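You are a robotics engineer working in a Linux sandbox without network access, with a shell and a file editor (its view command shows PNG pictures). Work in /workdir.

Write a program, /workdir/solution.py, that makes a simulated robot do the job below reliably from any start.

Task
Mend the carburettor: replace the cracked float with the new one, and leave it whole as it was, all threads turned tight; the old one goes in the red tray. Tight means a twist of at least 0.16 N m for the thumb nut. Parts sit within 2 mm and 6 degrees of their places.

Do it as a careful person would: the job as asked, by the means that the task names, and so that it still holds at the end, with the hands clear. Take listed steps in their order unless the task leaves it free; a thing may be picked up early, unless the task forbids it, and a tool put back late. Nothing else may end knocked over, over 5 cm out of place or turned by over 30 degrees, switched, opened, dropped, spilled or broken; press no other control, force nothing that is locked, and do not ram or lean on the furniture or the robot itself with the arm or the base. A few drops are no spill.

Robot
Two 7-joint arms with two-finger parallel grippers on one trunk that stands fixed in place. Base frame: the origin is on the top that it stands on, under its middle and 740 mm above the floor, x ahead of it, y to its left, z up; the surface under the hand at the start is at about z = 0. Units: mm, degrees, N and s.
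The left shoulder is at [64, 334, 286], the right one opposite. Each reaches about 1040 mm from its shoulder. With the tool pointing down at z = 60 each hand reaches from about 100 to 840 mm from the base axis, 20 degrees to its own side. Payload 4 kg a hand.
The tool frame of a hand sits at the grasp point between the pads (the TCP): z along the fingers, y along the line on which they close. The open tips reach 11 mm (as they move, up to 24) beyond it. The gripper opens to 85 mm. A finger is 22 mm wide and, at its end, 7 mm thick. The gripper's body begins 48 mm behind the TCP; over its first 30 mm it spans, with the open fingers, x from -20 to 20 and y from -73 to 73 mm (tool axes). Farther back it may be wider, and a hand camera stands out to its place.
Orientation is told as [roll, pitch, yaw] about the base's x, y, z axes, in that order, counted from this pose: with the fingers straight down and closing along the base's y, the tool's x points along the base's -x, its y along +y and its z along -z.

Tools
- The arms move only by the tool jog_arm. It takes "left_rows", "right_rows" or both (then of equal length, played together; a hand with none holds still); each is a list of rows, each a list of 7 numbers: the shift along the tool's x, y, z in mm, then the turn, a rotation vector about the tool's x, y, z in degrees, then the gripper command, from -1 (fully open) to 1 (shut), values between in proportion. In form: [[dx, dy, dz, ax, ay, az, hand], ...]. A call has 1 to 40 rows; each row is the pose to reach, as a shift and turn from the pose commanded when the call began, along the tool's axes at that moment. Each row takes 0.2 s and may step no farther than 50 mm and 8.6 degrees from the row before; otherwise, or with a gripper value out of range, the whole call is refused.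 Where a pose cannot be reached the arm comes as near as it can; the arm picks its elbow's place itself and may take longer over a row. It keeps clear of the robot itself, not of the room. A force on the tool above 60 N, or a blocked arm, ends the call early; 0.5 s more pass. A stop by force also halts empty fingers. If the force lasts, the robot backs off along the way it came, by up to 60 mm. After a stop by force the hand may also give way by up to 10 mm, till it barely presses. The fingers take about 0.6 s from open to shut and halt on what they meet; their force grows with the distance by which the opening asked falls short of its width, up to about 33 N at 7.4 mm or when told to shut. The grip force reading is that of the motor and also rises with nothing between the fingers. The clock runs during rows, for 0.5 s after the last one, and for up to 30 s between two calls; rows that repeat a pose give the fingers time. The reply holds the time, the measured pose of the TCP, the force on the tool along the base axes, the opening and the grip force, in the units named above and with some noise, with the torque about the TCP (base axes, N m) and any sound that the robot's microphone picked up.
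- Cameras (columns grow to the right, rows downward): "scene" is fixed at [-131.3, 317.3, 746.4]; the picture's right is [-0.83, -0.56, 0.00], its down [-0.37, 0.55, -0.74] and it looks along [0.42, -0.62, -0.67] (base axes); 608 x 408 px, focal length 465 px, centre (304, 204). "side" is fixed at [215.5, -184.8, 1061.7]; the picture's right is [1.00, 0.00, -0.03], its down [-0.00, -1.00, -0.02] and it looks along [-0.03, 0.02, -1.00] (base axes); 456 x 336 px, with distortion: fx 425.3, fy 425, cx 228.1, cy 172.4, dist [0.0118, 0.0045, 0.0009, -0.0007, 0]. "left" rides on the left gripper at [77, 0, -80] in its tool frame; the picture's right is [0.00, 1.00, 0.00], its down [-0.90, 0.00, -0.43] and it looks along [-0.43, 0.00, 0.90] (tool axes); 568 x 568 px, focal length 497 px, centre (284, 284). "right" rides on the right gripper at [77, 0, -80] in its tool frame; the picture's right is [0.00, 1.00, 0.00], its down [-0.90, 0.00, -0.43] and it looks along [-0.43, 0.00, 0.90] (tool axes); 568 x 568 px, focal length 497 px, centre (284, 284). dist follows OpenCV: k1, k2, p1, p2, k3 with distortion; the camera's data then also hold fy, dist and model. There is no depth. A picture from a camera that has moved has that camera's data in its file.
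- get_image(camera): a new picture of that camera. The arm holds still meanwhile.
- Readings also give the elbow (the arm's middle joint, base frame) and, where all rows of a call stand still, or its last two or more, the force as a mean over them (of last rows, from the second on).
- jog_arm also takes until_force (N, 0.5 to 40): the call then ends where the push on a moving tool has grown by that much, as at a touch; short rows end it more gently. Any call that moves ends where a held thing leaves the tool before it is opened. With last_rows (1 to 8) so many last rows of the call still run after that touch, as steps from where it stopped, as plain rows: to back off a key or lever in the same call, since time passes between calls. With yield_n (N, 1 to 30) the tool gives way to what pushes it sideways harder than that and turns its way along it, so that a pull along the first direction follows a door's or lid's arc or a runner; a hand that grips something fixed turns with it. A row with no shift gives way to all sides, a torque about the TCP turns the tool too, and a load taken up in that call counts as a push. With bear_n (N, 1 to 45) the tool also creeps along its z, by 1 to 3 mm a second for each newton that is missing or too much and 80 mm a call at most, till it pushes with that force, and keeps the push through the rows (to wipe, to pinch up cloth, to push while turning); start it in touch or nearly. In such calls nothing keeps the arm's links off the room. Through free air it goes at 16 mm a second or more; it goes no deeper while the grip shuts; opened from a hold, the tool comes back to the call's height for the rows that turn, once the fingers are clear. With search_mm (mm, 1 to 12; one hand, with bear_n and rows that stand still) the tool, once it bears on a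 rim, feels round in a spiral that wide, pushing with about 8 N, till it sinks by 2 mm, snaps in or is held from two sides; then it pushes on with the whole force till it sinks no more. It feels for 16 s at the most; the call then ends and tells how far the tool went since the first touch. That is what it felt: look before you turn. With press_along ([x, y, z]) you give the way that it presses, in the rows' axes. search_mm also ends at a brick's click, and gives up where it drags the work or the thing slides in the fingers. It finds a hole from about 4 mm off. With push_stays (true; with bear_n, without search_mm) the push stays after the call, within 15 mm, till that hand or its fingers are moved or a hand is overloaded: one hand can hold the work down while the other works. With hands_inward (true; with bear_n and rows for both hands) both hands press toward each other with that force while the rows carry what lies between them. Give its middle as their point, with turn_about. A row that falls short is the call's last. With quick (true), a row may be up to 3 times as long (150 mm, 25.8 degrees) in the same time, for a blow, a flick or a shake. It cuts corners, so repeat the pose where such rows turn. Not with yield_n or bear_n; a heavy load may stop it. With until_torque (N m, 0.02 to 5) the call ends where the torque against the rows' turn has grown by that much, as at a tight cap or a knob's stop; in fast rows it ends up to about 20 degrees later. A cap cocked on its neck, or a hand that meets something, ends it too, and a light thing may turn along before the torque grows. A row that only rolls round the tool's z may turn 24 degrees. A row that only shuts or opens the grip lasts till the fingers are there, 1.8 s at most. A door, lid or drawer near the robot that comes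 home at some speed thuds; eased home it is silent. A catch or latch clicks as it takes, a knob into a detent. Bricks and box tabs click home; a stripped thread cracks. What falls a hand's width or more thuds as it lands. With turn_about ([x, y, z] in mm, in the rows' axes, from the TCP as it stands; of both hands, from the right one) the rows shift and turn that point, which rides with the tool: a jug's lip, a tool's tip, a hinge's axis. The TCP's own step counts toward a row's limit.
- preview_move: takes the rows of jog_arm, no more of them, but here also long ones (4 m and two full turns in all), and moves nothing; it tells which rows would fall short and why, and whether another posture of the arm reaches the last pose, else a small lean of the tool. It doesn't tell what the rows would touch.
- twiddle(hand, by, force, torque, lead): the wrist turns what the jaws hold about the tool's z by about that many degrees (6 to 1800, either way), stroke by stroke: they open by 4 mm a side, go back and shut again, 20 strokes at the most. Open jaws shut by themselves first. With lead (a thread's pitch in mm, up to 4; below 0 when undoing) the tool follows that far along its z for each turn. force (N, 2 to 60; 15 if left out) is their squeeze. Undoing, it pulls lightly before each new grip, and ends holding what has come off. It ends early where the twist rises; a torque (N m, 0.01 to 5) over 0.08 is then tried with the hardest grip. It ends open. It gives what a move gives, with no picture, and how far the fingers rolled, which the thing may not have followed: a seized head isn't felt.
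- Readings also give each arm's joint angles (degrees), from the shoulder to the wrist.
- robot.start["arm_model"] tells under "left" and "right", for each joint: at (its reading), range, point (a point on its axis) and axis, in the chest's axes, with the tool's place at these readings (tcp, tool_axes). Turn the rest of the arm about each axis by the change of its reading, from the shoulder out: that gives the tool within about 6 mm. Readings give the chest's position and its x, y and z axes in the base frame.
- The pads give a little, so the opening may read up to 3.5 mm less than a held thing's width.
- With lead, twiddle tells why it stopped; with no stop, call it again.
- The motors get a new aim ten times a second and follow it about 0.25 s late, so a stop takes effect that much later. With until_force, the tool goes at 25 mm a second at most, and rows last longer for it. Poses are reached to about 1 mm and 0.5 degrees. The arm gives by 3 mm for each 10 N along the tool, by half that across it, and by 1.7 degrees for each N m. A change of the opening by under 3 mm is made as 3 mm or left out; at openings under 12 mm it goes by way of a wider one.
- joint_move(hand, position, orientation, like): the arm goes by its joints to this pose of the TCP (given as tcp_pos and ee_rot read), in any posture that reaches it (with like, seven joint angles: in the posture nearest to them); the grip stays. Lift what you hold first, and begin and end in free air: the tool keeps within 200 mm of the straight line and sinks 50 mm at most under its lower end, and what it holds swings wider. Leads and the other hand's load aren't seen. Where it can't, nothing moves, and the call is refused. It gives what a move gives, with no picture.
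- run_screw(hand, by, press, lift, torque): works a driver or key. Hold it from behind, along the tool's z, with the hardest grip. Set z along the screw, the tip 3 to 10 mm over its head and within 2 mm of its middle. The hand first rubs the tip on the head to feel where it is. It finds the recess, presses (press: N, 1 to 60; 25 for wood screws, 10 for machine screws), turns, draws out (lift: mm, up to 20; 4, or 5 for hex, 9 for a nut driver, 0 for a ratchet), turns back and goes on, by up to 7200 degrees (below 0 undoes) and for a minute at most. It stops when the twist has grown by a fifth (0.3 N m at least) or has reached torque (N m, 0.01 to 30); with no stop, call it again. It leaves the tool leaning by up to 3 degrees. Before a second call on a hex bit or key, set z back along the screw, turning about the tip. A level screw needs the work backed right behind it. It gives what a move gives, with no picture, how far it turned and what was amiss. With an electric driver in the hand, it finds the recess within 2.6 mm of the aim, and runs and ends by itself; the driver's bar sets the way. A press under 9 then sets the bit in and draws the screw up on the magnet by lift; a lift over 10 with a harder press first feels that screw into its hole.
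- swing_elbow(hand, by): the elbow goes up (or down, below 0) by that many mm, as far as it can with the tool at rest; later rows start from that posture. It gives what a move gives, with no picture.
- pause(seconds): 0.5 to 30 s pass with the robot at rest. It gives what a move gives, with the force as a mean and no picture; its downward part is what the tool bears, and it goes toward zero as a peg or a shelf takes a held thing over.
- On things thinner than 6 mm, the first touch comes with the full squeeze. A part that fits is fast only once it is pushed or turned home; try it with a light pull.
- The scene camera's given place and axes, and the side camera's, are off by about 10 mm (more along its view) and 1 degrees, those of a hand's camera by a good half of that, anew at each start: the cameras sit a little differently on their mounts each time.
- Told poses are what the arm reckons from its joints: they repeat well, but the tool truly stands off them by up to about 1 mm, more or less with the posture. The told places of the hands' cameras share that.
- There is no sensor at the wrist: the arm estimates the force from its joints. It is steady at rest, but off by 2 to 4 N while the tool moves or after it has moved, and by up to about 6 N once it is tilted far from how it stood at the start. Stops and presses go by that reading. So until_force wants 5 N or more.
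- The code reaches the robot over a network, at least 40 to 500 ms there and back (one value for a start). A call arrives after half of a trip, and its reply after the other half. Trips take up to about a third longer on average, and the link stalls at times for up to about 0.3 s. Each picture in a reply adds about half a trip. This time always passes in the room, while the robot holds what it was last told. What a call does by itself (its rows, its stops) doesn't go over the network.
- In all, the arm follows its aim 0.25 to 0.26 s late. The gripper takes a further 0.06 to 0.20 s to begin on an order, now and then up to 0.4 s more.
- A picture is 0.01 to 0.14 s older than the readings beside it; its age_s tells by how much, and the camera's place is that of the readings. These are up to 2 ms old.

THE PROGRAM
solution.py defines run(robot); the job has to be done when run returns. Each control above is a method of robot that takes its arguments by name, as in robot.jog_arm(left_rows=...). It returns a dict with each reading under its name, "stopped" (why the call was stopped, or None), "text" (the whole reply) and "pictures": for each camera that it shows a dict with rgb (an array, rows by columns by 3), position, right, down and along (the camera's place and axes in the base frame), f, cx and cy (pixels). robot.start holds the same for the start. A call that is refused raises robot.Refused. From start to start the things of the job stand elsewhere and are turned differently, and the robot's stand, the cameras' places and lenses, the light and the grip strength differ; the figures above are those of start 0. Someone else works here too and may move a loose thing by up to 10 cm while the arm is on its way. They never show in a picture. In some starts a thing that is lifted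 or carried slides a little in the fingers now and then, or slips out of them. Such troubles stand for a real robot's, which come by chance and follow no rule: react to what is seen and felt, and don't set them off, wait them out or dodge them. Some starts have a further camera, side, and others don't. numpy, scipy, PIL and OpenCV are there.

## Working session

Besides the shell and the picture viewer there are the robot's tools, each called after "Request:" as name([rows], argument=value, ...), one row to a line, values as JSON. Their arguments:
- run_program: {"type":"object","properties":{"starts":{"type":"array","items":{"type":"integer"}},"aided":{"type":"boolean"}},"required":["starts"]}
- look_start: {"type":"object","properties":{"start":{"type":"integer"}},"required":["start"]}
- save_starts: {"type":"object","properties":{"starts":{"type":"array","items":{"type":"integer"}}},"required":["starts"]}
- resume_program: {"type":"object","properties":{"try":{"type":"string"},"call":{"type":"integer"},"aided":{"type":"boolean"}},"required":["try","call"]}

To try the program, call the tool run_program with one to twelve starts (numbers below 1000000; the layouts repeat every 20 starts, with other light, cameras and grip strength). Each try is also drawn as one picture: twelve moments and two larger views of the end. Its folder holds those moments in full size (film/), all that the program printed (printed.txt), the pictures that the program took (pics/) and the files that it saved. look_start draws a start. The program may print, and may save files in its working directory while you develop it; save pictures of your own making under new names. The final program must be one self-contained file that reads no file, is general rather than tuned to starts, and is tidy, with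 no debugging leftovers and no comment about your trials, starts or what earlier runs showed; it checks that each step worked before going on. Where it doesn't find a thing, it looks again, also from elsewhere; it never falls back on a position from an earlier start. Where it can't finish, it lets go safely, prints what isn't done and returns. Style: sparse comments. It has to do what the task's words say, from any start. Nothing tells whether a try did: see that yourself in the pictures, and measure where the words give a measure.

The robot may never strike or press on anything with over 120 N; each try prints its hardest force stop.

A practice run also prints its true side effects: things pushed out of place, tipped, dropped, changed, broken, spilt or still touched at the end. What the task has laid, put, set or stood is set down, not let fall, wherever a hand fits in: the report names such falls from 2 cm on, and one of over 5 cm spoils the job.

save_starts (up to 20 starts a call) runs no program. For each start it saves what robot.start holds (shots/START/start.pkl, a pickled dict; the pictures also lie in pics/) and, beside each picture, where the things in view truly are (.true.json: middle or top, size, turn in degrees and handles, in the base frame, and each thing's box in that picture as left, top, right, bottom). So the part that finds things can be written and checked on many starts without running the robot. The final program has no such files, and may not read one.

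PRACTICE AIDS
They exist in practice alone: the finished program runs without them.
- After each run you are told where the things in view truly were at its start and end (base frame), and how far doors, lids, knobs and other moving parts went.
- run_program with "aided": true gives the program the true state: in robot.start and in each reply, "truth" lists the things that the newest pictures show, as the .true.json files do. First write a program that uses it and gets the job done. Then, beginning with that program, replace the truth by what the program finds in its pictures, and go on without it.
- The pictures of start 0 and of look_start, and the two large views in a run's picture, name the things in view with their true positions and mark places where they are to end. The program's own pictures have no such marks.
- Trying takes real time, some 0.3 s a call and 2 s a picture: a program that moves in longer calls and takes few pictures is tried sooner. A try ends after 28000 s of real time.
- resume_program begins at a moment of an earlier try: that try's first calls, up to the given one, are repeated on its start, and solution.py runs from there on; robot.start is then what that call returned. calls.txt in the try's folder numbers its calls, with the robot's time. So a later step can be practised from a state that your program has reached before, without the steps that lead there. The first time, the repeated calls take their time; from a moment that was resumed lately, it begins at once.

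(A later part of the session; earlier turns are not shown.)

```bash
cd /workdir; cat dev/p0_head.py dev/p1_vision.py
```

```text
"""Replace the carburettor's cracked float, using one arm and its hand camera."""
import itertools
from contextlib import suppress
from dataclasses import dataclass, replace
from functools import cached_property, partial
from typing import NamedTuple

import cv2
import numpy as np
from scipy.optimize import least_squares
from scipy.spatial import ConvexHull
from scipy.spatial.distance import cdist
from scipy.spatial.transform import Rotation

UP = np.array([0.0, 0.0, 1.0])


class Trouble(Exception):
    """A step that cannot be finished."""


class Slipped(Exception):
    """The held part has left the fingers."""


def spin(vector):
    return Rotation.from_rotvec(vector, degrees=True).as_matrix()


def turn_of(matrix):
    return Rotation.from_matrix(matrix).as_rotvec(degrees=True)


def toward(angle):
    return np.array([np.cos(np.radians(angle)), np.sin(np.radians(angle)), 0.0])


def bearing(vector):
    return float(np.degrees(np.arctan2(vector[1], vector[0])))


def wrap(angle, period=360.0):
    return (angle + period / 2) % period - period / 2


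def at(point, z):
    return np.array([point[0], point[1], z], float)


def apart(a, b):
    return float(np.hypot(a[0] - b[0], a[1] - b[1]))


def hoop(radii, z, count=12, x=0.0):
    return np.array([toward(a) * r + [x, 0, z] for r in radii for a in np.arange(count) * 360 / count + 7 * r])


def border(half_x, half_y, z, count=7):
    line = np.linspace(-1, 1, count)
    return np.array([[u * half_x, v * half_y, z] for u in line for v in line if 1 in (abs(u), abs(v))])


def balls(points, radius):
    return np.c_[points, np.broadcast_to(radius, len(points))]


def lattice(reach, step, *ways):
    """Shifts on a grid along the given ways, x and y if none are given."""
    ways = np.array(ways or np.eye(3)[:2])
    line = np.arange(-round(reach / step), round(reach / step) + 1) * step
    return np.array(list(itertools.product(line, repeat=len(ways)))) @ ways


# ---------------------------------------------------------------- the parts

STUD, GASKET = 38.0, 84.0
PLATE = (61.0, 46.0, 8.0)  # half its length and width, and its height
WHOLE, NEAR, FAR, FLANK = 0.0, 0.12, -0.12, 0.72  # how squarely a rim has to face the eye to show


@dataclass
class Kind:
    """A round part. Depths count from its top face down, offsets along its x."""
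    colour: str
    seat: float  # height of its top when fitted
    lead: float  # how far over its seat it meets its post or stud
    grip: float  # height of the TCP over its top
    opening: float
    face: tuple  # two radii within its top face
    barrels: tuple  # its body: radius, depth from, depth to, offset
    rims: tuple  # its edges as seen from above: radius, depth, what shows of it, offset
    rims_below: tuple = ()
    lies: tuple = ((0, 0), (90, 0))  # tilts and rolls at which it can rest
    pitches: tuple = (-42, 52)  # how far the hand can pitch at it without touching the table
    flip: float = 80.0  # the least turn that gets it off its head

    def __post_init__(self):
        self.radius, _, self.height, _ = np.max(self.barrels, 0)
        self.extent = max(r + abs(x) for r, _, _, x in self.barrels)
        self.rims_below = self.rims_below or [(r, self.height - depth, shows, x) for r, depth, shows, x in self.rims]
        self.shell = np.vstack([hoop([r], -depth, 20, x) for r, *depths, x in self.barrels for depth in depths])
        shrunk = 0.88 * self.shell[::2] - 0.06 * self.height * UP
        self.inner = np.vstack([hoop(self.face, -self.height / 2, 24), shrunk])
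        self.worth = {**dict.fromkeys(("white", "green", "brass", "red"), -1.5), "table": -0.3, self.colour: 1}
        if self.colour == "white":
            self.worth["grey"] = 0.6

    def below(self, axes):
        """How far the lowest point lies under the middle of the top face."""
        return self.height if axes[2, 2] > 0.999 else -np.min(self.shell @ axes[2])

    def middle(self, top, axes):
        return top - axes[:, 2] * self.height / 2

    def outline(self, top, axes, eye):
        """Points on the edges that show from the eye, and the edges' directions there, in the part's frame."""
        eye = (eye - top) @ axes
        steepness = (eye[2] + self.height / 2) / np.linalg.norm(eye)
        if abs(steepness) < 0.55:
            return self.profile(eye)
        return rim_points(self.rims if steepness > 0 else self.rims_below, eye)

    def profile(self, eye):
        """The outline as seen from the side: the barrels' ends and flanks, where no barrel hides them."""
        ends = [(r, depth, WHOLE, x) for r, *depths, x in self.barrels for depth in depths]
        points, ways = rim_points(ends, eye, 0.4)
        for (radius, first, last, x), side in itertools.product(self.barrels, (90, -90)):
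            edge = toward(bearing(eye - [x, 0, 0]) + side) * radius + [x, 0, 0]
            flank = edge - UP * np.arange(first + 0.7, last, 1.2)[:, None]
            points, ways = np.vstack([points, flank]), np.vstack([ways, np.tile(UP, (len(flank), 1))])
        rays = points[:, None] + (eye - points)[:, None] / np.linalg.norm(eye) * np.geomspace(1, 70, 14)[:, None]
        u, v, w = np.moveaxis(rays, -1, 0)
        hidden = [(np.hypot(u - x, v) < r - 0.15) & (-w > first) & (-w < last) for r, first, last, x in self.barrels]
        shown = ~np.any(hidden, axis=(0, 2))
        return points[shown], ways[shown]


def rim_points(rims, eye, density=1.0):
    points, ways = [], []
    for radius, depth, shows, offset in rims:
        angles = np.linspace(0, 2 * np.pi, int(28 * density + 2 * radius), endpoint=False)
        out = np.stack([np.cos(angles), np.sin(angles), 0 * angles], 1)
        rim = out * radius + [offset, 0, -depth]
        sight = (eye - rim) / np.linalg.norm(eye - rim, axis=1, keepdims=True)
        shown = np.sign(shows) * np.sum(out * sight, 1) >= abs(shows)
        points.append(rim[shown])
        ways.append(np.cross(UP, out)[shown])
    return np.vstack(points), np.vstack(ways)


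def ears(*rims):
    return [(radius, depth, WHOLE, x) for radius, depth in rims for x in (STUD, -STUD)]


NUT = Kind(
    "brass", seat=134.0, lead=9.5, grip=12.5, opening=32.0, face=(4.5, 10),
    barrels=((11.3, 0, 9.2, 0), (6.7, 9.2, 14, 0)),
    rims=((10.7, 0, WHOLE, 0), (3.22, 0, WHOLE, 0), (11.2, 9.2, NEAR, 0), (6.7, 14, FLANK, 0)),
    rims_below=((6.7, 14, WHOLE, 0), (3.22, 14, WHOLE, 0), (10.7, 9.2, WHOLE, 0), (11.2, 0, NEAR, 0)),
    lies=((0, 0), (47, 0), (90, 0), (180, 0)))
COVER = Kind(
    "white", seat=120.0, lead=45.5, grip=2.0, opening=85.0, face=(9, 24),
    barrels=((28, 0.5, 36, 0), (7.7, 0, 36, STUD), (7.7, 0, 36, -STUD), (6.5, -4, 0.5, 0)),
    rims=((25.75, 0, WHOLE, 0), (27.75, 1.9, NEAR, 0), (28, 36, FLANK, 0), *ears((7.55, 0), (3.5, 0.9))),
    rims_below=((27.8, 36, WHOLE, 0), (25, 36, WHOLE, 0), (25, 3, FAR, 0), (27.75, 1.9, FLANK, 0),
                *ears((7.55, 36), (3.5, 35.1))),
    lies=((0, 0), (90, 58), (90, 79), (90, 101), (90, 122), (180, 0)), pitches=(-55, 68), flip=120.0)
RING = Kind(
    "white", seat=114.0, lead=8.6, grip=15.5, opening=40.0, face=(7, 12),
    barrels=((13.5, 0, 9, 0),),
    rims=((13.4, 0, WHOLE, 0), (4.85, 0.5, WHOLE, 0), (13.5, 8.1, NEAR, 0)))
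NEW_FLOAT = Kind(
    "brass", seat=102.0, lead=30.0, grip=8.0, opening=58.0, face=(11, 18),
    barrels=((22, 2.5, 15.5, 0), (19.5, 0, 18, 0)),
    rims=((19.5, 0, WHOLE, 0), (22, 2.5, NEAR, 0), (21.9, 15.5, NEAR, 0), (9.65, 0, WHOLE, 0), (8.05, 1.8, FAR, 0)))
OLD_FLOAT = replace(NEW_FLOAT, colour="brown")


# ---------------------------------------------------------------- pictures

COLOURS = ("none", "table", "white", "grey", "green", "brass", "red", "brown")
FLAT, RISE, FREE = np.eye(6)[:2], np.eye(6)[2:3], np.eye(6)[:3]


def about(axis):
    return [0, 0, 0, *axis]


def sample(image, pixels, smooth=True):
    flat = np.clip(pixels, -1e4, 1e4).reshape(-1, 2).astype(np.float32)
    grid = np.zeros((-(-len(flat) // 1024) * 1024, 2), np.float32)
    grid[:len(flat)] = flat
    found = cv2.remap(image, grid.reshape(-1, 1024, 2), None, cv2.INTER_LINEAR if smooth else cv2.INTER_NEAREST)
    return found.reshape(len(grid), -1)[:len(flat)].reshape(pixels.shape[:-1] + image.shape[2:])


def tint(rgb):
    """Red over green, green over blue and brightness, as logarithms."""
    red, green, blue = np.moveaxis(np.log(rgb + 4), -1, 0)
    return np.stack([red - green, green - blue, (red + green + blue) / 3], -1)


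class Fit(NamedTuple):
    top: np.ndarray
    axes: np.ndarray
    support: float


class View:
    """A picture with its camera. The mount is a correction of that camera's told place and axes."""

    def __init__(self, picture, mount=np.zeros(6), table=None):
        self.rgb = cv2.GaussianBlur(np.asarray(picture["rgb"], np.float32), (0, 0), 0.8)
        self.f, self.middle = picture["f"], np.array([picture["cx"], picture["cy"]])
        self.told = np.array(picture["position"]), np.array([picture[k] for k in ("right", "down", "along")])
        self.remount(mount)
        self.table = self.table_tint() if table is None else table
        self.labels = self.label()

    def remount(self, mount):
        self.eye = self.told[0] + mount[:3] @ self.told[1]
        self.axes = spin(mount[3:]) @ self.told[1]

    def project(self, points):
        seen = (points - self.eye) @ self.axes.T
        return self.middle + self.f * seen[..., :2] / np.maximum(seen[..., 2:], 1.0)

    def inside(self, pixels, margin=0):
        return np.all((pixels >= margin) & (pixels <= np.array(self.rgb.shape[1::-1]) - 1 - margin), -1)

    def table_tint(self):
        """The commonest sandy tint where the table can be."""
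        pixels = self.project(np.array([450.0, 0, 0]) + lattice(400, 8))
        seen = tint(sample(self.rgb, pixels[self.inside(pixels)]))
        seen = seen[(abs(seen[:, 0] - 0.15) < 0.2) & (abs(seen[:, 1] - 0.38) < 0.22) & (seen[:, 2] > 3.7)]
        if len(seen) < 30:
            return np.array([0.12, 0.3, 4.8])
        usual = np.median(seen, 0)
        for _ in range(4):
            off = np.linalg.norm((seen - usual)[:, :2], axis=1)
            usual = np.median(seen[off <= max(0.08, off.min())], 0)
        return usual

    def label(self):
        warm, yellow, light = np.moveaxis(tint(self.rgb) - self.table, -1, 0)
        golden = (yellow > 0.33) | (yellow > 0.14) & (light > 0.42)
        tests = {
            "red": (warm > 0.55) & (yellow < 0.2) & (light > -2.0),
            "brown": (warm > 0.12) & (warm < 0.4) & (yellow > 0.02) & (yellow < 0.4) & (light < -0.5) & (light > -2.6),
            "brass": (warm > -0.2) & (warm < 0.6) & (light > -1.8) & golden,
            "green": (warm < -0.3) & (yellow > -0.03),
            "white": (yellow < -0.105) & (abs(warm + 0.08) < 0.14) & (light > -0.75),
            "grey": (yellow < -0.105) & (abs(warm + 0.08) < 0.14) & (light > -2.0),
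            "table": (abs(warm) < 0.09) & (yellow > -0.09) & (yellow < 0.2) & (light > -1.3)}
        return np.select(list(tests.values()), [COLOURS.index(name) for name in tests], 0).astype(np.uint8)

    def blank(self, shapes, margin=0.0):
        """Leave shapes out of the labels. A shape is a ball (x, y, z, radius) or the hull of several."""
        for shape in map(np.atleast_2d, shapes):
            shape = shape[(shape[:, :3] - self.eye) @ self.axes[2] > 20]
            rims = shape[:, None, :3] + (shape[:, None, 3:] + margin) * (hoop([1.03], 0) @ self.axes)
            if len(shape):
                cv2.fillConvexPoly(self.labels, cv2.convexHull(self.project(rims).reshape(-1, 2).astype(np.int32)), 0)

    def colours(self, points):
        return sample(self.labels, self.project(points), smooth=False)

    def likeness(self, pattern, places, yaw):
        """How well the colours at each place match a pattern."""
        total = np.zeros(len(places))
        for points, worth in pattern:
            values = np.array([worth.get(name, 0.0) for name in COLOURS])
            total += values[self.colours(places[:, None] + points @ spin(UP * yaw).T)].mean(1)
        return total

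    def doubt(self, kind, fit):
        """How much the colours within a fitted part speak against it. A cover's top is even, its hollow is not."""
        doubt = 0.35 * (1 - self.likeness([(kind.inner @ fit.axes.T, kind.worth)], fit.top[None], 0.0)[0])
        if kind is COVER and fit.axes[2, 2] > 0.8:
            face = self.project(fit.top + hoop([11, 15, 19, 23], 0, 24) @ fit.axes.T)
            doubt += np.clip(tint(sample(self.rgb, face))[:, 2].std() - 0.15, 0, 0.2)
        return doubt

    def traced(self, points, ways):
        """Pixels of edge points and the edges' normals there."""
        pixels = self.project(points)
        along = self.project(points + 0.1 * ways) - pixels
        along /= np.linalg.norm(along, axis=-1, keepdims=True) + 1e-9
        return pixels, np.stack([along[..., 1], -along[..., 0]], -1)

    @cached_property
    def grain(self):
        """Edge directions as doubled angles, with strength levelled off at one."""
        tone = cv2.GaussianBlur(np.log(self.rgb + 25), (0, 0), 1.0)
        dx, dy = (cv2.Sobel(tone, -1, *order, scale=1 / 8) for order in ((1, 0), (0, 1)))
        power = np.sum(dx * dx + dy * dy, -1) + 0.035 ** 2
        return np.dstack([np.sum(dx * dx - dy * dy, -1) / power, np.sum(2 * dx * dy, -1) / power])

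    def agreement(self, kind, top, axes, shifts, every=1):
        """How well the part's outline lies on edges at each of the shifts."""
        points, ways = (a[::every] for a in kind.outline(top, axes, self.eye))
        points = top + points @ axes.T
        nx, ny = self.traced(points, ways @ axes.T)[1].T
        grain = sample(self.grain, self.project(points + shifts[:, None]))
        return (grain[..., 0] @ (nx * nx - ny * ny) + grain[..., 1] @ (2 * nx * ny)) / len(points)

    def locate(self, kind, top, axes, shifts, freedoms):
        """Search over the shifts, and over the cover's turn, then fit."""
        top = top + shifts[np.argmax(self.agreement(kind, top, axes, shifts))]
        if kind is COVER:
            turned = [axes @ spin(UP * angle) for angle in range(-18, 19)]
            axes = max(turned, key=lambda a: self.agreement(kind, top, a, np.zeros((1, 3))))
            freedoms = [*freedoms, about(axes[:, 2])]
        return self.refine(kind, top, axes, freedoms)

    def guesses(self, kind, foot, tilt, roll, lift):
        """The likeliest poses for a part that lies in one way, at some height over a point on the line of sight."""
        foot = foot + (self.eye - foot) * lift / (self.eye - foot)[2]
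        shifts, found = lattice(3 + kind.extent / 2, 0.5 + kind.extent / 45), []
        for yaw in range(0, 360 if tilt % 180 else 180, 5) if kind is COVER else range(0, 360 if tilt % 180 else 1, 9):
            axes = spin(UP * yaw) @ spin([0, tilt, 0]) @ spin(UP * roll)
            top = foot + at(axes[:, 2] * kind.height / 2, kind.below(axes))
            worth = self.agreement(kind, top, axes, shifts, 1 + int(kind.extent / 12))
            found.append(Fit(top + shifts[np.argmax(worth)], axes, worth.max()))
        return sorted(found, key=lambda fit: fit.support)[-3:]

    def improve(self, kind, fit):
        """Rock a guess about its middle till its outline lies best, then fit it with all freedoms."""
        shifts = lattice(kind.extent / 8, kind.extent / 32, *self.axes[:2])
        for step in (12, 12, 5):
            middle, tried = kind.middle(fit.top, fit.axes), []
            for axes in spin(lattice(step, step, *np.eye(3))) @ fit.axes:
                top = middle + axes[:, 2] * kind.height / 2
                worth = self.agreement(kind, top, axes, shifts, 2)
                tried.append(Fit(top + shifts[np.argmax(worth)], axes, worth.max()))
            fit = max(tried, key=lambda fit: fit.support)
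        return self.refine(kind, *self.refine(kind, fit.top, fit.axes, np.eye(6))[:2], np.eye(6))

    def recognise(self, kind, foot):
        """The best fits among the ways in which the part can lie at about this point, or lean on something there."""
        lies = [(tilt, roll) for tilt, roll in kind.lies if tilt % 180 == 0 or foot[2] < 50]
        resting = [fit for tilt, roll in lies for fit in self.guesses(kind, foot, tilt, roll, 0)]
        fits = [self.refine(kind, top, axes, [*FLAT, about(UP), about(axes[:, 2])]) for top, axes, _ in resting]
        if max(fit.support for fit in fits) < 0.9:
            rolls = (0, 45, 90, 135) if kind is COVER else (0,)
            hang = foot[2] if foot[2] < 50 else 30 * (kind is COVER)
            for lift in (10, 20, 30):
                resting += self.guesses(kind, foot, 0, 0, lift)
            for tilt, roll in itertools.product((20, 42, 62), rolls):
                resting += self.guesses(kind, foot, tilt, roll, -hang / 2)
            for top, axes, support in (self.improve(kind, fit) for fit in resting):
                if top[2] - kind.below(axes) > foot[2] - hang - 5:
                    fits.append(Fit(top, axes, support - 0.08))
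        rated = (fit._replace(support=fit.support - self.doubt(kind, fit)) for fit in fits)
        return sorted(rated, key=lambda fit: -fit.support)

    def bears_out(self, kind, fit):
        """The support in this view for a fit from another."""
        sideways = self.axes[:2]
        fit = self.locate(kind, fit.top, fit.axes, lattice(3, 0.6, *sideways), sideways @ FREE)
        return fit.support - self.doubt(kind, fit)

    def edges(self, pixels, normals, spread):
        """How far along each normal the likeliest edge lies, and its strength."""
        steps = np.arange(-6, 6.1, 0.5)
        lines = pixels[:, None] + normals[:, None] * steps[:, None]
        aside = normals[:, None, ::-1] * [1, -1]
        profile = sum(sample(self.rgb, lines + k * aside) for k in (-1.5, 0, 1.5)) / 3
        profile /= profile.mean(1, keepdims=True) + 25
        slope = np.linalg.norm(profile[:, 2:] - profile[:, :-2], axis=-1)
        before, peak, after = slope[:, :-2], slope[:, 1:-1], slope[:, 2:]
        worth = np.minimum(peak, 0.15) * np.exp(-0.5 * (steps[2:-2] / spread) ** 2) * (peak > before) * (peak >= after)
        best = (np.arange(len(pixels)), np.argmax(worth, 1))
        bend = np.minimum(before[best] - 2 * peak[best] + after[best], -1e-6)
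        offset = steps[2:-2][best[1]] + 0.25 * np.clip((before[best] - after[best]) / bend, -1, 1)
        return offset, peak[best] * (worth[best] > 0) * self.inside(pixels, 8)

    def refine(self, kind, top, axes, freedoms):
        """Fit the rims to edges. Each freedom is a shift and a turn, six numbers in the base frame."""
        freedoms = np.array(freedoms, float)
        for spread in (2.5, 2.0, 1.5, 1.2, 1.2):
            points, ways = kind.outline(top, axes, self.eye)
            arms = points @ axes.T
            pixels, normals = self.traced(top + arms, ways @ axes.T)
            offset, strength = self.edges(pixels, normals, spread)
            moves = freedoms[:, None, :3] + np.cross(np.radians(freedoms[:, None, 3:]), arms)
            effect = np.sum((self.project(top + arms + 0.1 * moves) - pixels) * normals, -1).T * 10
            change = np.zeros(len(freedoms))
            for _ in range(6):
                misfit = (offset - effect @ change) / (0.45 * spread)
                weighted = effect.T * np.minimum(strength / 0.06, 1) / (1 + misfit ** 2) ** 2
                change = np.linalg.solve(weighted @ effect + 0.05 * np.eye(len(change)), weighted @ offset)
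            top, axes = top + change @ freedoms[:, :3], spin(change @ freedoms[:, 3:]) @ axes
        borne_out = np.sum((abs(offset - effect @ change) < 1.0) & (strength > 0.02))
        return Fit(top, axes, borne_out / max(np.sum(self.inside(pixels, 8)), 0.75 * len(pixels)))


# ---------------------------------------------------------------- colour patterns

LEAFLET, LEAFLET_STAND = (420.0, 152.0, 265.0), 195.0
TRAY, TRAY_FLOOR = (140.0, 110.0, 28.0), 4.0
HALF_TURN = np.arange(0, 180, 20.0)


def on_leaflet(across, upward):
    """A grid on the leaflet's face, which runs from -1 to 1 across and from 0 to 1 upward, and faces along x."""
    width, depth, height = LEAFLET
    return np.array([[-v * depth, u * width / 2, v * height] for u in across for v in upward])


def part_patterns(kind):
    """The patterns of a part that lies flat and of one on its edge, each with the turns to try."""
    own = {colour: worth for colour, worth in kind.worth.items() if worth > 0}
    ground = {**dict.fromkeys(("table", "green", "red"), 0.3), **{colour: -worth for colour, worth in own.items()}}
    around = (hoop([kind.radius + 4 + kind.height / 2], kind.height / 2, 20), ground)
    flat = np.vstack([hoop(kind.face, kind.height), hoop(kind.face, kind.height / 2)])
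    on_edge = border(0.3 * kind.height, 0.7 * kind.radius, kind.radius, 5)
    return [([(flat, own), around], (0.0,)), ([(on_edge, own), around], (0.0, 45.0, 90.0, 135.0))]


CARB_PATTERN = [
    (border(48, 38, 6), {"green": 1.2, "table": -1}),
    (border(72, 62, 0), {"table": 1, "green": -1, "white": -0.4}),
    (hoop([8, 18], 120, 6), {"white": 0.5, "table": -0.5, "green": -0.5}),
    (np.vstack([hoop([7], 131, 6, x) for x in (STUD, -STUD)]), {"brass": 1})]
TRAY_PATTERN = [
    (np.vstack([border(64, 49, 27), border(30, 25, 15, 3)]), {"red": 1, "table": -1}),
    (border(82, 67, 22), {"table": 0.7, "red": -1})]
LEAFLET_PATTERN = [
    (on_leaflet(np.linspace(-0.96, 0.96, 9), np.linspace(0.03, 0.97, 6)), {"white": 1, "table": -1.5, "green": 0.3}),
    (on_leaflet([0.5, 0.7, 0.9], [0.08, 0.2, 0.32]), {"green": 0.6}),
    (np.array([[x, y, 0] for x in (12, 30) for y in np.linspace(-200, 200, 9)]), {"table": 0.7, "white": -0.7}),
    (np.vstack([on_leaflet([-1.07, 1.07], np.linspace(0.1, 1, 6)),
                on_leaflet(np.linspace(-1, 1, 8), [1.06])]), {"white": -0.7})]
LEAFLET_EDGES = [
    (np.vstack([on_leaflet([-0.98, 0.98], np.linspace(0.02, 0.98, 14)),
                on_leaflet(np.linspace(-0.98, 0.98, 22), [0.015])]), {"white": 1, "table": -1}),
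    (np.vstack([on_leaflet([-1.035, 1.035], np.linspace(0.02, 0.98, 14)),
                np.linspace([7, -205, 0], [7, 205, 0], 22)]), {"white": -1, "table": 1}),
    LEAFLET_PATTERN[0]]


class Match(NamedTuple):
    place: np.ndarray
    yaw: float
    score: float


def match(views, pattern, places, yaws=(0.0,), count=1):
    """The best distinct places for a pattern, scored by the mean over the views."""
    scores = np.array([np.mean([v.likeness(pattern, places, yaw) for v in views], 0) for yaw in yaws])
    found = []
    for _ in range(count):
        turn, index = np.unravel_index(np.argmax(scores), scores.shape)
        near = np.linalg.norm(places - places[index], axis=1) < 30
        best = scores[turn, index]
        plateau = places[near & (scores[turn] >= best - 0.03 * abs(best))]
        found.append(Match(plateau.mean(0), float(yaws[turn]), float(best)))
        scores[:, near] = -9
    return found


def sharpen(views, pattern, found, reach, swing):
    for scale in (1, 1 / 3):
        yaws = found.yaw + np.linspace(-1, 1, 7) * swing * scale if swing else (found.yaw,)
        found = match(views, pattern, found.place + lattice(reach * scale, reach * scale / 5), yaws)[0]
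    return found


def seek(views, pattern, places):
    return sharpen(views, pattern, match(views, pattern, places, HALF_TURN)[0], 8, 13)
```

```bash
cd /workdir; cat dev/p2_room.py dev/p3_motion.py
```

```text
# ---------------------------------------------------------------- free space

FLIP = np.diag([-1.0, 1.0, -1.0])
TABLE = np.array([450.0, 0, 0]) + lattice(760, 7)
CARB_POSTS = (  # mirrored in x and y; the first two only shroud the rest from above
    (0, 0, 72, 8, np.inf), (0, 0, 55, 86, np.inf), (0, 0, 8, 114, 0), (STUD, 0, 5, 131, 80), (51, 37, 5, 12, 0),
    (0, 0, 20, 80, 0), (24, 13, 8, 36, 0), (27, 0, 8, 36, 0), (0, 22, 11, 64, 42), (0, 33, 11, 64, 42),
    (0, 0, 30, 86, 79), (33, 0, 13, 86, 79), (46, 6, 5, 69, 65))


class Pose(NamedTuple):
    """TCP, the direction in which the camera stands out, and where the fingers lean to (its length in degrees)."""
    p: np.ndarray
    heading: float
    lean: np.ndarray = np.zeros(3)

    @property
    def axes(self):
        return spin(np.cross(self.lean, UP)) @ spin(UP * (self.heading - 180)) @ FLIP

    @property
    def pitch(self):
        return float(self.lean @ toward(self.heading))

    def level(self, z, way=UP):
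        return self.shifted(way * (z - self.p[2]) / way[2])

    def shifted(self, by):
        return self._replace(p=self.p + by)

    def resembles(self, other):
        return np.linalg.norm(self.p - other.p) < 70 and np.linalg.norm(turn_of(self.axes.T @ other.axes)) < 25


def aimed(spot, target, heading, pitch):
    """The pose that puts a point of the tool frame on the target, a little higher where the fingers slant."""
    pose = Pose(target, heading, toward(heading) * pitch)
    return pose.shifted(UP * min(0.17 * abs(pitch), 7) - pose.axes @ spot)


def in_steps(poses, step):
    """The way through the poses, cut into steps that the arm can follow."""
    path = []
    for a, b in zip(poses, poses[1:]):
        turn = np.hypot(b.heading - a.heading, 1.2 * np.linalg.norm(b.lean - a.lean))
        turn = max(turn, np.linalg.norm(turn_of(a.axes.T @ b.axes)))
        count = int(max(1, np.ceil(np.linalg.norm(b.p - a.p) / step), np.ceil(turn / 7)))
        path += [Pose(*(u + (v - u) * k / count for u, v in zip(a, b))) for k in range(1, count + 1)]
    return path


def finger_balls(opening):
    half = opening / 2
    finger = (half + 4, 16, 7), (half + 4, 2, 7), (half + 8, -14, 10), (half + 16, -34, 12), (half / 2 + 38, -62, 15)
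    return np.array([(x, side * y, z, r) for side in (-1, 1) for x in (-5, 5) for y, z, r in finger], float)


def hand_balls(opening):
    """The hand and the wrist as balls in the tool frame: x, y, z, radius."""
    body = (0, 0, -75, 28), (0, 0, -115, 45), (90, 0, -88, 26), (55, 0, -100, 18), (-50, 0, -108, 26)
    wrist = (50, 0, -155, 50), (0, 0, -160, 52), (0, 0, -220, 52), (0, 0, -300, 72), (0, 0, -340, 52)
    return np.vstack([finger_balls(opening), body, wrist])


class Room:
    """What stands on the table: upright posts (x, y, radius, top, underside), the leaflet and the table's edge."""

    def __init__(self, shoulders, parts):
        self.bases = np.array([np.zeros(3), *(at(shoulder, 0) for shoulder in shoulders)])
        self.fixtures = [(0, 0, 65, 250, 0), (0, 0, 45, 1200, 0), *((x, y, 55, 330, 0) for x, y, _ in shoulders)]
        self.stand = np.vstack([shoulder + hoop([60], 0) for shoulder in shoulders])
        self.parts, self.carb, self.tray, self.leaflet, self.idle_arm = parts, None, None, None, None
        self.grid = np.array([500.0, 0, 0]) + lattice(760, 15)
        self.bare, self.edges = np.zeros((0, 3)), None

    def map(self, views):
        """Add the stretches of bare table that the views show."""
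        around = self.grid[:, None] + hoop([15, 35, 55], 0)
        bare = np.any([view.colours(around) == COLOURS.index("table") for view in views], 0).mean(1) > 0.95
        self.bare, self.grid = np.vstack([self.bare, self.grid[bare & (self.grid[:, 0] > 0)]]), self.grid[~bare]
        self.edges = ConvexHull(np.vstack([self.bare, self.stand])[:, :2]).equations

    def inside(self, points):
        """How far the points are from leaving the known table; there may be a wall beyond it."""
        return 55 - np.max(points[..., :2] @ self.edges[:, :2].T + self.edges[:, 2], -1)

    def add_carburettor(self, carb):
        self.carb = carb
        for x, y, *size in CARB_POSTS:
            for u, v in itertools.product({x, -x}, {y, -y}):
                self.fixtures.append((*(carb.place + spin(UP * carb.yaw) @ [u, v, 0])[:2], *size))

    def off_plate(self, points):
        return np.max(abs((points - self.carb.place) @ spin(UP * self.carb.yaw)) - PLATE, -1)

    def grounded(self, places):
        """The places, raised where they are on the carburettor's plate."""
        return places + np.outer(self.off_plate(places) < 0, UP * PLATE[2])

    def gap(self, points, without=None, under=False):
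        """How far the points keep from things. What overhangs counts down to the table, unless reached under."""
        posts = self.fixtures + [post for part in self.parts if part is not without for post in part.posts]
        if self.tray:
            walls = self.tray.place + border(TRAY[0] / 2, TRAY[1] / 2, 0) @ spin(UP * self.tray.yaw).T
            posts += [(x, y, 9, TRAY[2], 0) for x, y, _ in walls]
        x, y, radius, top, underside = np.transpose(posts)
        gaps = np.maximum(np.hypot(points[:, :1] - x, points[:, 1:2] - y) - radius, points[:, 2:] - top)
        if under:
            gaps = np.maximum(gaps, underside - points[:, 2:])
            if without.foot[2] < 0.7 * PLATE[2]:
                gaps = np.c_[gaps, self.off_plate(points)]
        gaps = gaps.min(1)
        if not self.leaflet:
            return gaps
        foot, facing, _ = self.leaflet
        width, depth, height = LEAFLET
        across, behind, z = (points - foot) @ toward(facing + 90), (foot - points) @ toward(facing), points[:, 2]
        face = (z * depth - behind * height) / np.hypot(depth, height)
        outside = abs(across) - width / 2 - 15, -behind, behind - LEAFLET_STAND, z - height, face
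        return np.minimum(gaps, np.max(outside, axis=0))

    def clearances(self, body, without=None, under=False):
        """How far each ball keeps from the things on the table and from the idle arm."""
        idle = np.min(cdist(body[:, :3], self.idle_arm[:, :3]) - self.idle_arm[:, 3], 1) - 12
        return np.minimum(self.gap(body[:, :3], without, under), idle) - body[:, 3]

    def leeways(self, body, without=None, under=False):
        """The clearances, also from the table's edge."""
        return np.minimum(self.clearances(body, without, under), self.inside(body) - body[:, 3])

    def clutter(self):
        """The shapes of the leaflet and the robot, whose colours could be taken for a lost part's."""
        sheet = on_leaflet(np.linspace(-1, 1, 8), np.linspace(0.03, 1, 6))
        sheet = np.vstack([sheet, sheet[::6] * [0, 1, 0] - [LEAFLET_STAND, 0, 0]])
        bases = [balls(np.linspace(base + 30 * UP, base + 450 * UP, 9), 62) for base in self.bases]
        return [balls(self.leaflet.place + sheet @ spin(UP * self.leaflet.yaw).T, 6), *bases, *self.idle_arm]

    def twins(self, kind):
        """The shapes of the known parts that have this kind's colour."""
        return [balls(part.top + part.kind.shell @ part.axes.T, 2.5) for part in self.parts
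                if part.top is not None and part.kind.colour == kind.colour and (part.kind is NUT or not part.on_seat)]

    def open_places(self, places):
        return places[(self.gap(places) > -25) & (self.inside(places) > 0) & (places[:, 0] > 30)]

    def station(self, place, shoulder):
        """The nearest place to this one that the arm can well look down on."""
        roomy = TABLE[(TABLE[:, 0] > 170) & (cdist(TABLE, self.bases).min(1) > 230)]
        roomy = roomy[np.linalg.norm(roomy - shoulder, axis=1) < 850]
        return roomy[np.argmin(np.linalg.norm(roomy - at(place, 0), axis=1))]


# ---------------------------------------------------------------- the arm

HOVER = 45.0


class Arm:
    UPPER, FORE, WRIST, NEAREST, FARTHEST = 421.0, 314.0, 310.0, 275.0, 716.0

    def __init__(self, robot, side):
        self.robot, self.side, self.state = robot, side, robot.start
        self.sense = 1 if side == "right" else -1
        joints = robot.start["arm_model"][side]["point"]
        self.shoulder = at(joints[0], joints[1][2]) + robot.start["chest position"]
        camera = robot.start["pictures"][side]
        self.camera, self.gaze = (camera["position"] - self.p) @ self.axes, camera["along"] @ self.axes
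        self.opening, self.load = 85.0, None
        self.sync()

    def read(self, name):
        return np.array(self.state[f"{self.side}_{name}"], float)

    @property
    def p(self):
        return self.read("tcp_pos")

    @property
    def axes(self):
        return Rotation.from_euler("xyz", self.read("ee_rot"), degrees=True).as_matrix() @ FLIP

    @property
    def width(self):
        return float(self.read("width"))

    def sync(self):
        """Take the measured pose for the commanded one."""
        self.aim = p, axes = self.p, self.axes
        lean = toward(bearing(axes[:, 2])) * np.degrees(np.arccos(min(-axes[2, 2], 1.0)))
        heading = bearing(spin(np.cross(UP, lean)) @ axes[:, 0])
        roughly = self.outward(p) + self.sense * self.read("joint angles")[6]
        self.pose = Pose(p, roughly + wrap(heading - roughly), lean)

    def links(self):
        """Balls along the arm."""
        wrist, palm = (self.p - self.axes[:, 2] * behind for behind in (self.WRIST, 60))
        joints = [at(self.shoulder, 30), self.shoulder, self.read("elbow"), wrist, palm]
        return balls(np.vstack([np.linspace(a, b, 14) for a, b in zip(joints, joints[1:])]), 50)

    def body(self, pose, hand):
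        """The hand's balls and some for the forearm, in the base frame."""
        axes = pose.axes
        wrist = pose.p - axes[:, 2] * self.WRIST
        forearm = np.linspace(wrist, at((wrist + self.shoulder) / 2, self.shoulder[2] + 230), 5)
        return np.vstack([balls(pose.p + hand[:, :3] @ axes.T, hand[:, 3]), balls(forearm, 58)])

    def outward(self, p):
        return bearing(p - self.shoulder)

    def twist(self, pose):
        return pose.heading - self.outward(pose.p)

    def reaches(self, pose):
        """Whether the wrist is neither too near the shoulder nor too far from it, nor bent too sharply."""
        along = pose.axes[:, 2]
        wrist = pose.p - along * self.WRIST - self.shoulder
        reach = np.linalg.norm(wrist)
        if reach > self.FARTHEST or np.hypot(*wrist[:2]) < max(self.NEAREST - max(0.0, wrist[2] - 50) / 3, 120):
            return False
        bend = np.arccos((reach ** 2 + self.FORE ** 2 - self.UPPER ** 2) / (2 * reach * self.FORE))
        slope = np.arcsin(wrist[2] / reach) - bend
        return at(toward(bearing(wrist)) * np.cos(slope), np.sin(slope)) @ along > -0.42

    def reaches_down(self, pose):
        return self.reaches(pose) and self.reaches(pose.shifted(UP * HOVER))

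    def leaning(self, p, twist):
        """The pose at p that leans no farther than the arm's reach demands."""
        out = self.outward(p)
        poses = (Pose(p, out + twist, toward(out) * lean) for lean in sorted(range(-50, 51, 2), key=abs))
        return next(filter(self.reaches, poses), Pose(p, out + twist))

    def arc(self, a, b):
        """Poses from a to b on a curve about the shoulder."""
        first, last = (np.array([apart(q.p, self.shoulder), self.outward(q.p), q.p[2], self.twist(q)]) for q in (a, b))
        if apart(a.p, b.p) < 20 and abs(a.heading - b.heading) < 20:
            return [a, b]
        count = 2 + int(max(apart(a.p, b.p) / 30, abs(b.heading - a.heading) / 13))
        between = [self.leaning(at(self.shoulder + toward(out) * radius, z), twist)
                   for radius, out, z, twist in np.linspace(first, last, count)]
        return [a, *between, b]

    def ways(self, a, b):
        """Arcs from a to b with the wrist turning on the way, at the end, at the start, or well back from both."""
        yield self.arc(a, b)
        for place, wrist in ((b, a), (a, b)):
            corner = self.leaning(place.p, self.twist(wrist))
            yield self.arc(a, corner) + self.arc(corner, b)[1:]
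        yield [a, *self.arc(a.shifted(-3 * a.lean), b.shifted(-3 * b.lean)), b]

    def call(self, name, **arguments):
        self.state = getattr(self.robot, name)(**arguments)
        if self.load and self.width < 2 * self.load.radius - 9:
            self.load = None
            self.sync()
            raise Slipped("the part has left the fingers")

    def play(self, rows, **options):
        """Run rows of shifts and turns; False if the arm was stopped or fell short."""
        rows = [[float(v) for v in (*row, 1 - self.opening / 42.5)] for row in rows]
        self.call("jog_arm", **{self.side + "_rows": rows}, **options)
        if self.state["stopped"] or "out of reach" in self.state["text"]:
            self.sync()
            return False
        p, axes = self.aim
        self.aim = (p + axes @ rows[-1][:3], axes @ spin(rows[-1][3:6]))
        return True

    def move(self, *poses, step=35, **options):
        """Go through the poses on straight lines; False if the arm was stopped or fell short."""
        path = in_steps((self.pose, *poses), step)
        while path:
            p, axes = self.aim
            rows = [[*axes.T @ (q.p - p), *turn_of(axes.T @ q.axes)] for q in path[:40]]
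            rows = list(itertools.takewhile(lambda row: np.linalg.norm(row[3:]) < 160, rows))
            if not self.play(rows, **options):
                return False
            self.pose, path = path[len(rows) - 1], path[len(rows):]
        return True

    def straighten(self, shift=0.0):
        """Lift the hand and take the plain posture with the elbow up, in which all joints have room."""
        self.move(self.pose.level(max(self.p[2], 370)))
        pose = self.leaning(at(self.p + shift, max(self.p[2], 370)), np.clip(self.twist(self.pose), -100, 100))
        angles = Rotation.from_matrix(pose.axes @ FLIP).as_euler("xyz", degrees=True)
        like = [self.sense * self.outward(pose.p), 20, 0, 85, 0, 80, float(self.sense * self.twist(pose))]
        with suppress(self.robot.Refused):
            self.call("joint_move", hand=self.side, position=pose.p.tolist(), orientation=angles.tolist(), like=like)
            self.sync()

    def feel(self, z, force, way=UP):
        """Go straight up or down to z, or on a slant; False if a touch holds the tool back."""
        goal, (line, axes) = self.pose.level(z, way), self.aim
        for _ in range(5):
            before = self.p[2]
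            if self.move(goal, step=4, until_force=force):
                if abs(self.p[2] - z) < 3.2:
                    return True
                self.move(goal.level(self.p[2], way))
                break
            self.aim, self.pose = (Pose(line, 0).level(self.p[2], way).p, axes), goal.level(self.p[2], way)
            if abs(self.p[2] - before) < 0.7:
                break
        return False

    def roll(self, angle, sink=0.0):
        """Turn about the fingers, slowly enough for the wrist to do it without the elbow."""
        count = int(np.ceil(abs(angle) / 10.5))
        if not self.play(np.linspace(0, [0, 0, sink, 0, 0, angle], count + 1)[1:]):
            raise Trouble("the wrist was stopped in a turn")
        self.pose = Pose(self.pose.p - UP * sink, self.pose.heading - angle)

    def rest(self):
        self.play([[0] * 6])

    def settle(self):
        """Take up the servo's standing error."""
        for _ in range(4):
            if apart(self.p, self.pose.p) <= 0.45 and abs(self.p[2] - self.pose.p[2]) <= 0.7:
                return
            self.aim = (self.p, self.aim[1])
            self.move(self.pose, self.pose)

    def open_to(self, opening):
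        self.opening, self.load = opening, None
        self.rest()

    def shut(self, kind):
        """Close on a part; False, with the fingers open again, if the width is not the part's."""
        self.open_to(0.0)
        if not 2 * kind.radius - 3 < self.width < kind.radius + kind.extent + 1.2:
            self.open_to(kind.opening)
            return False
        self.load = kind
        return True
```

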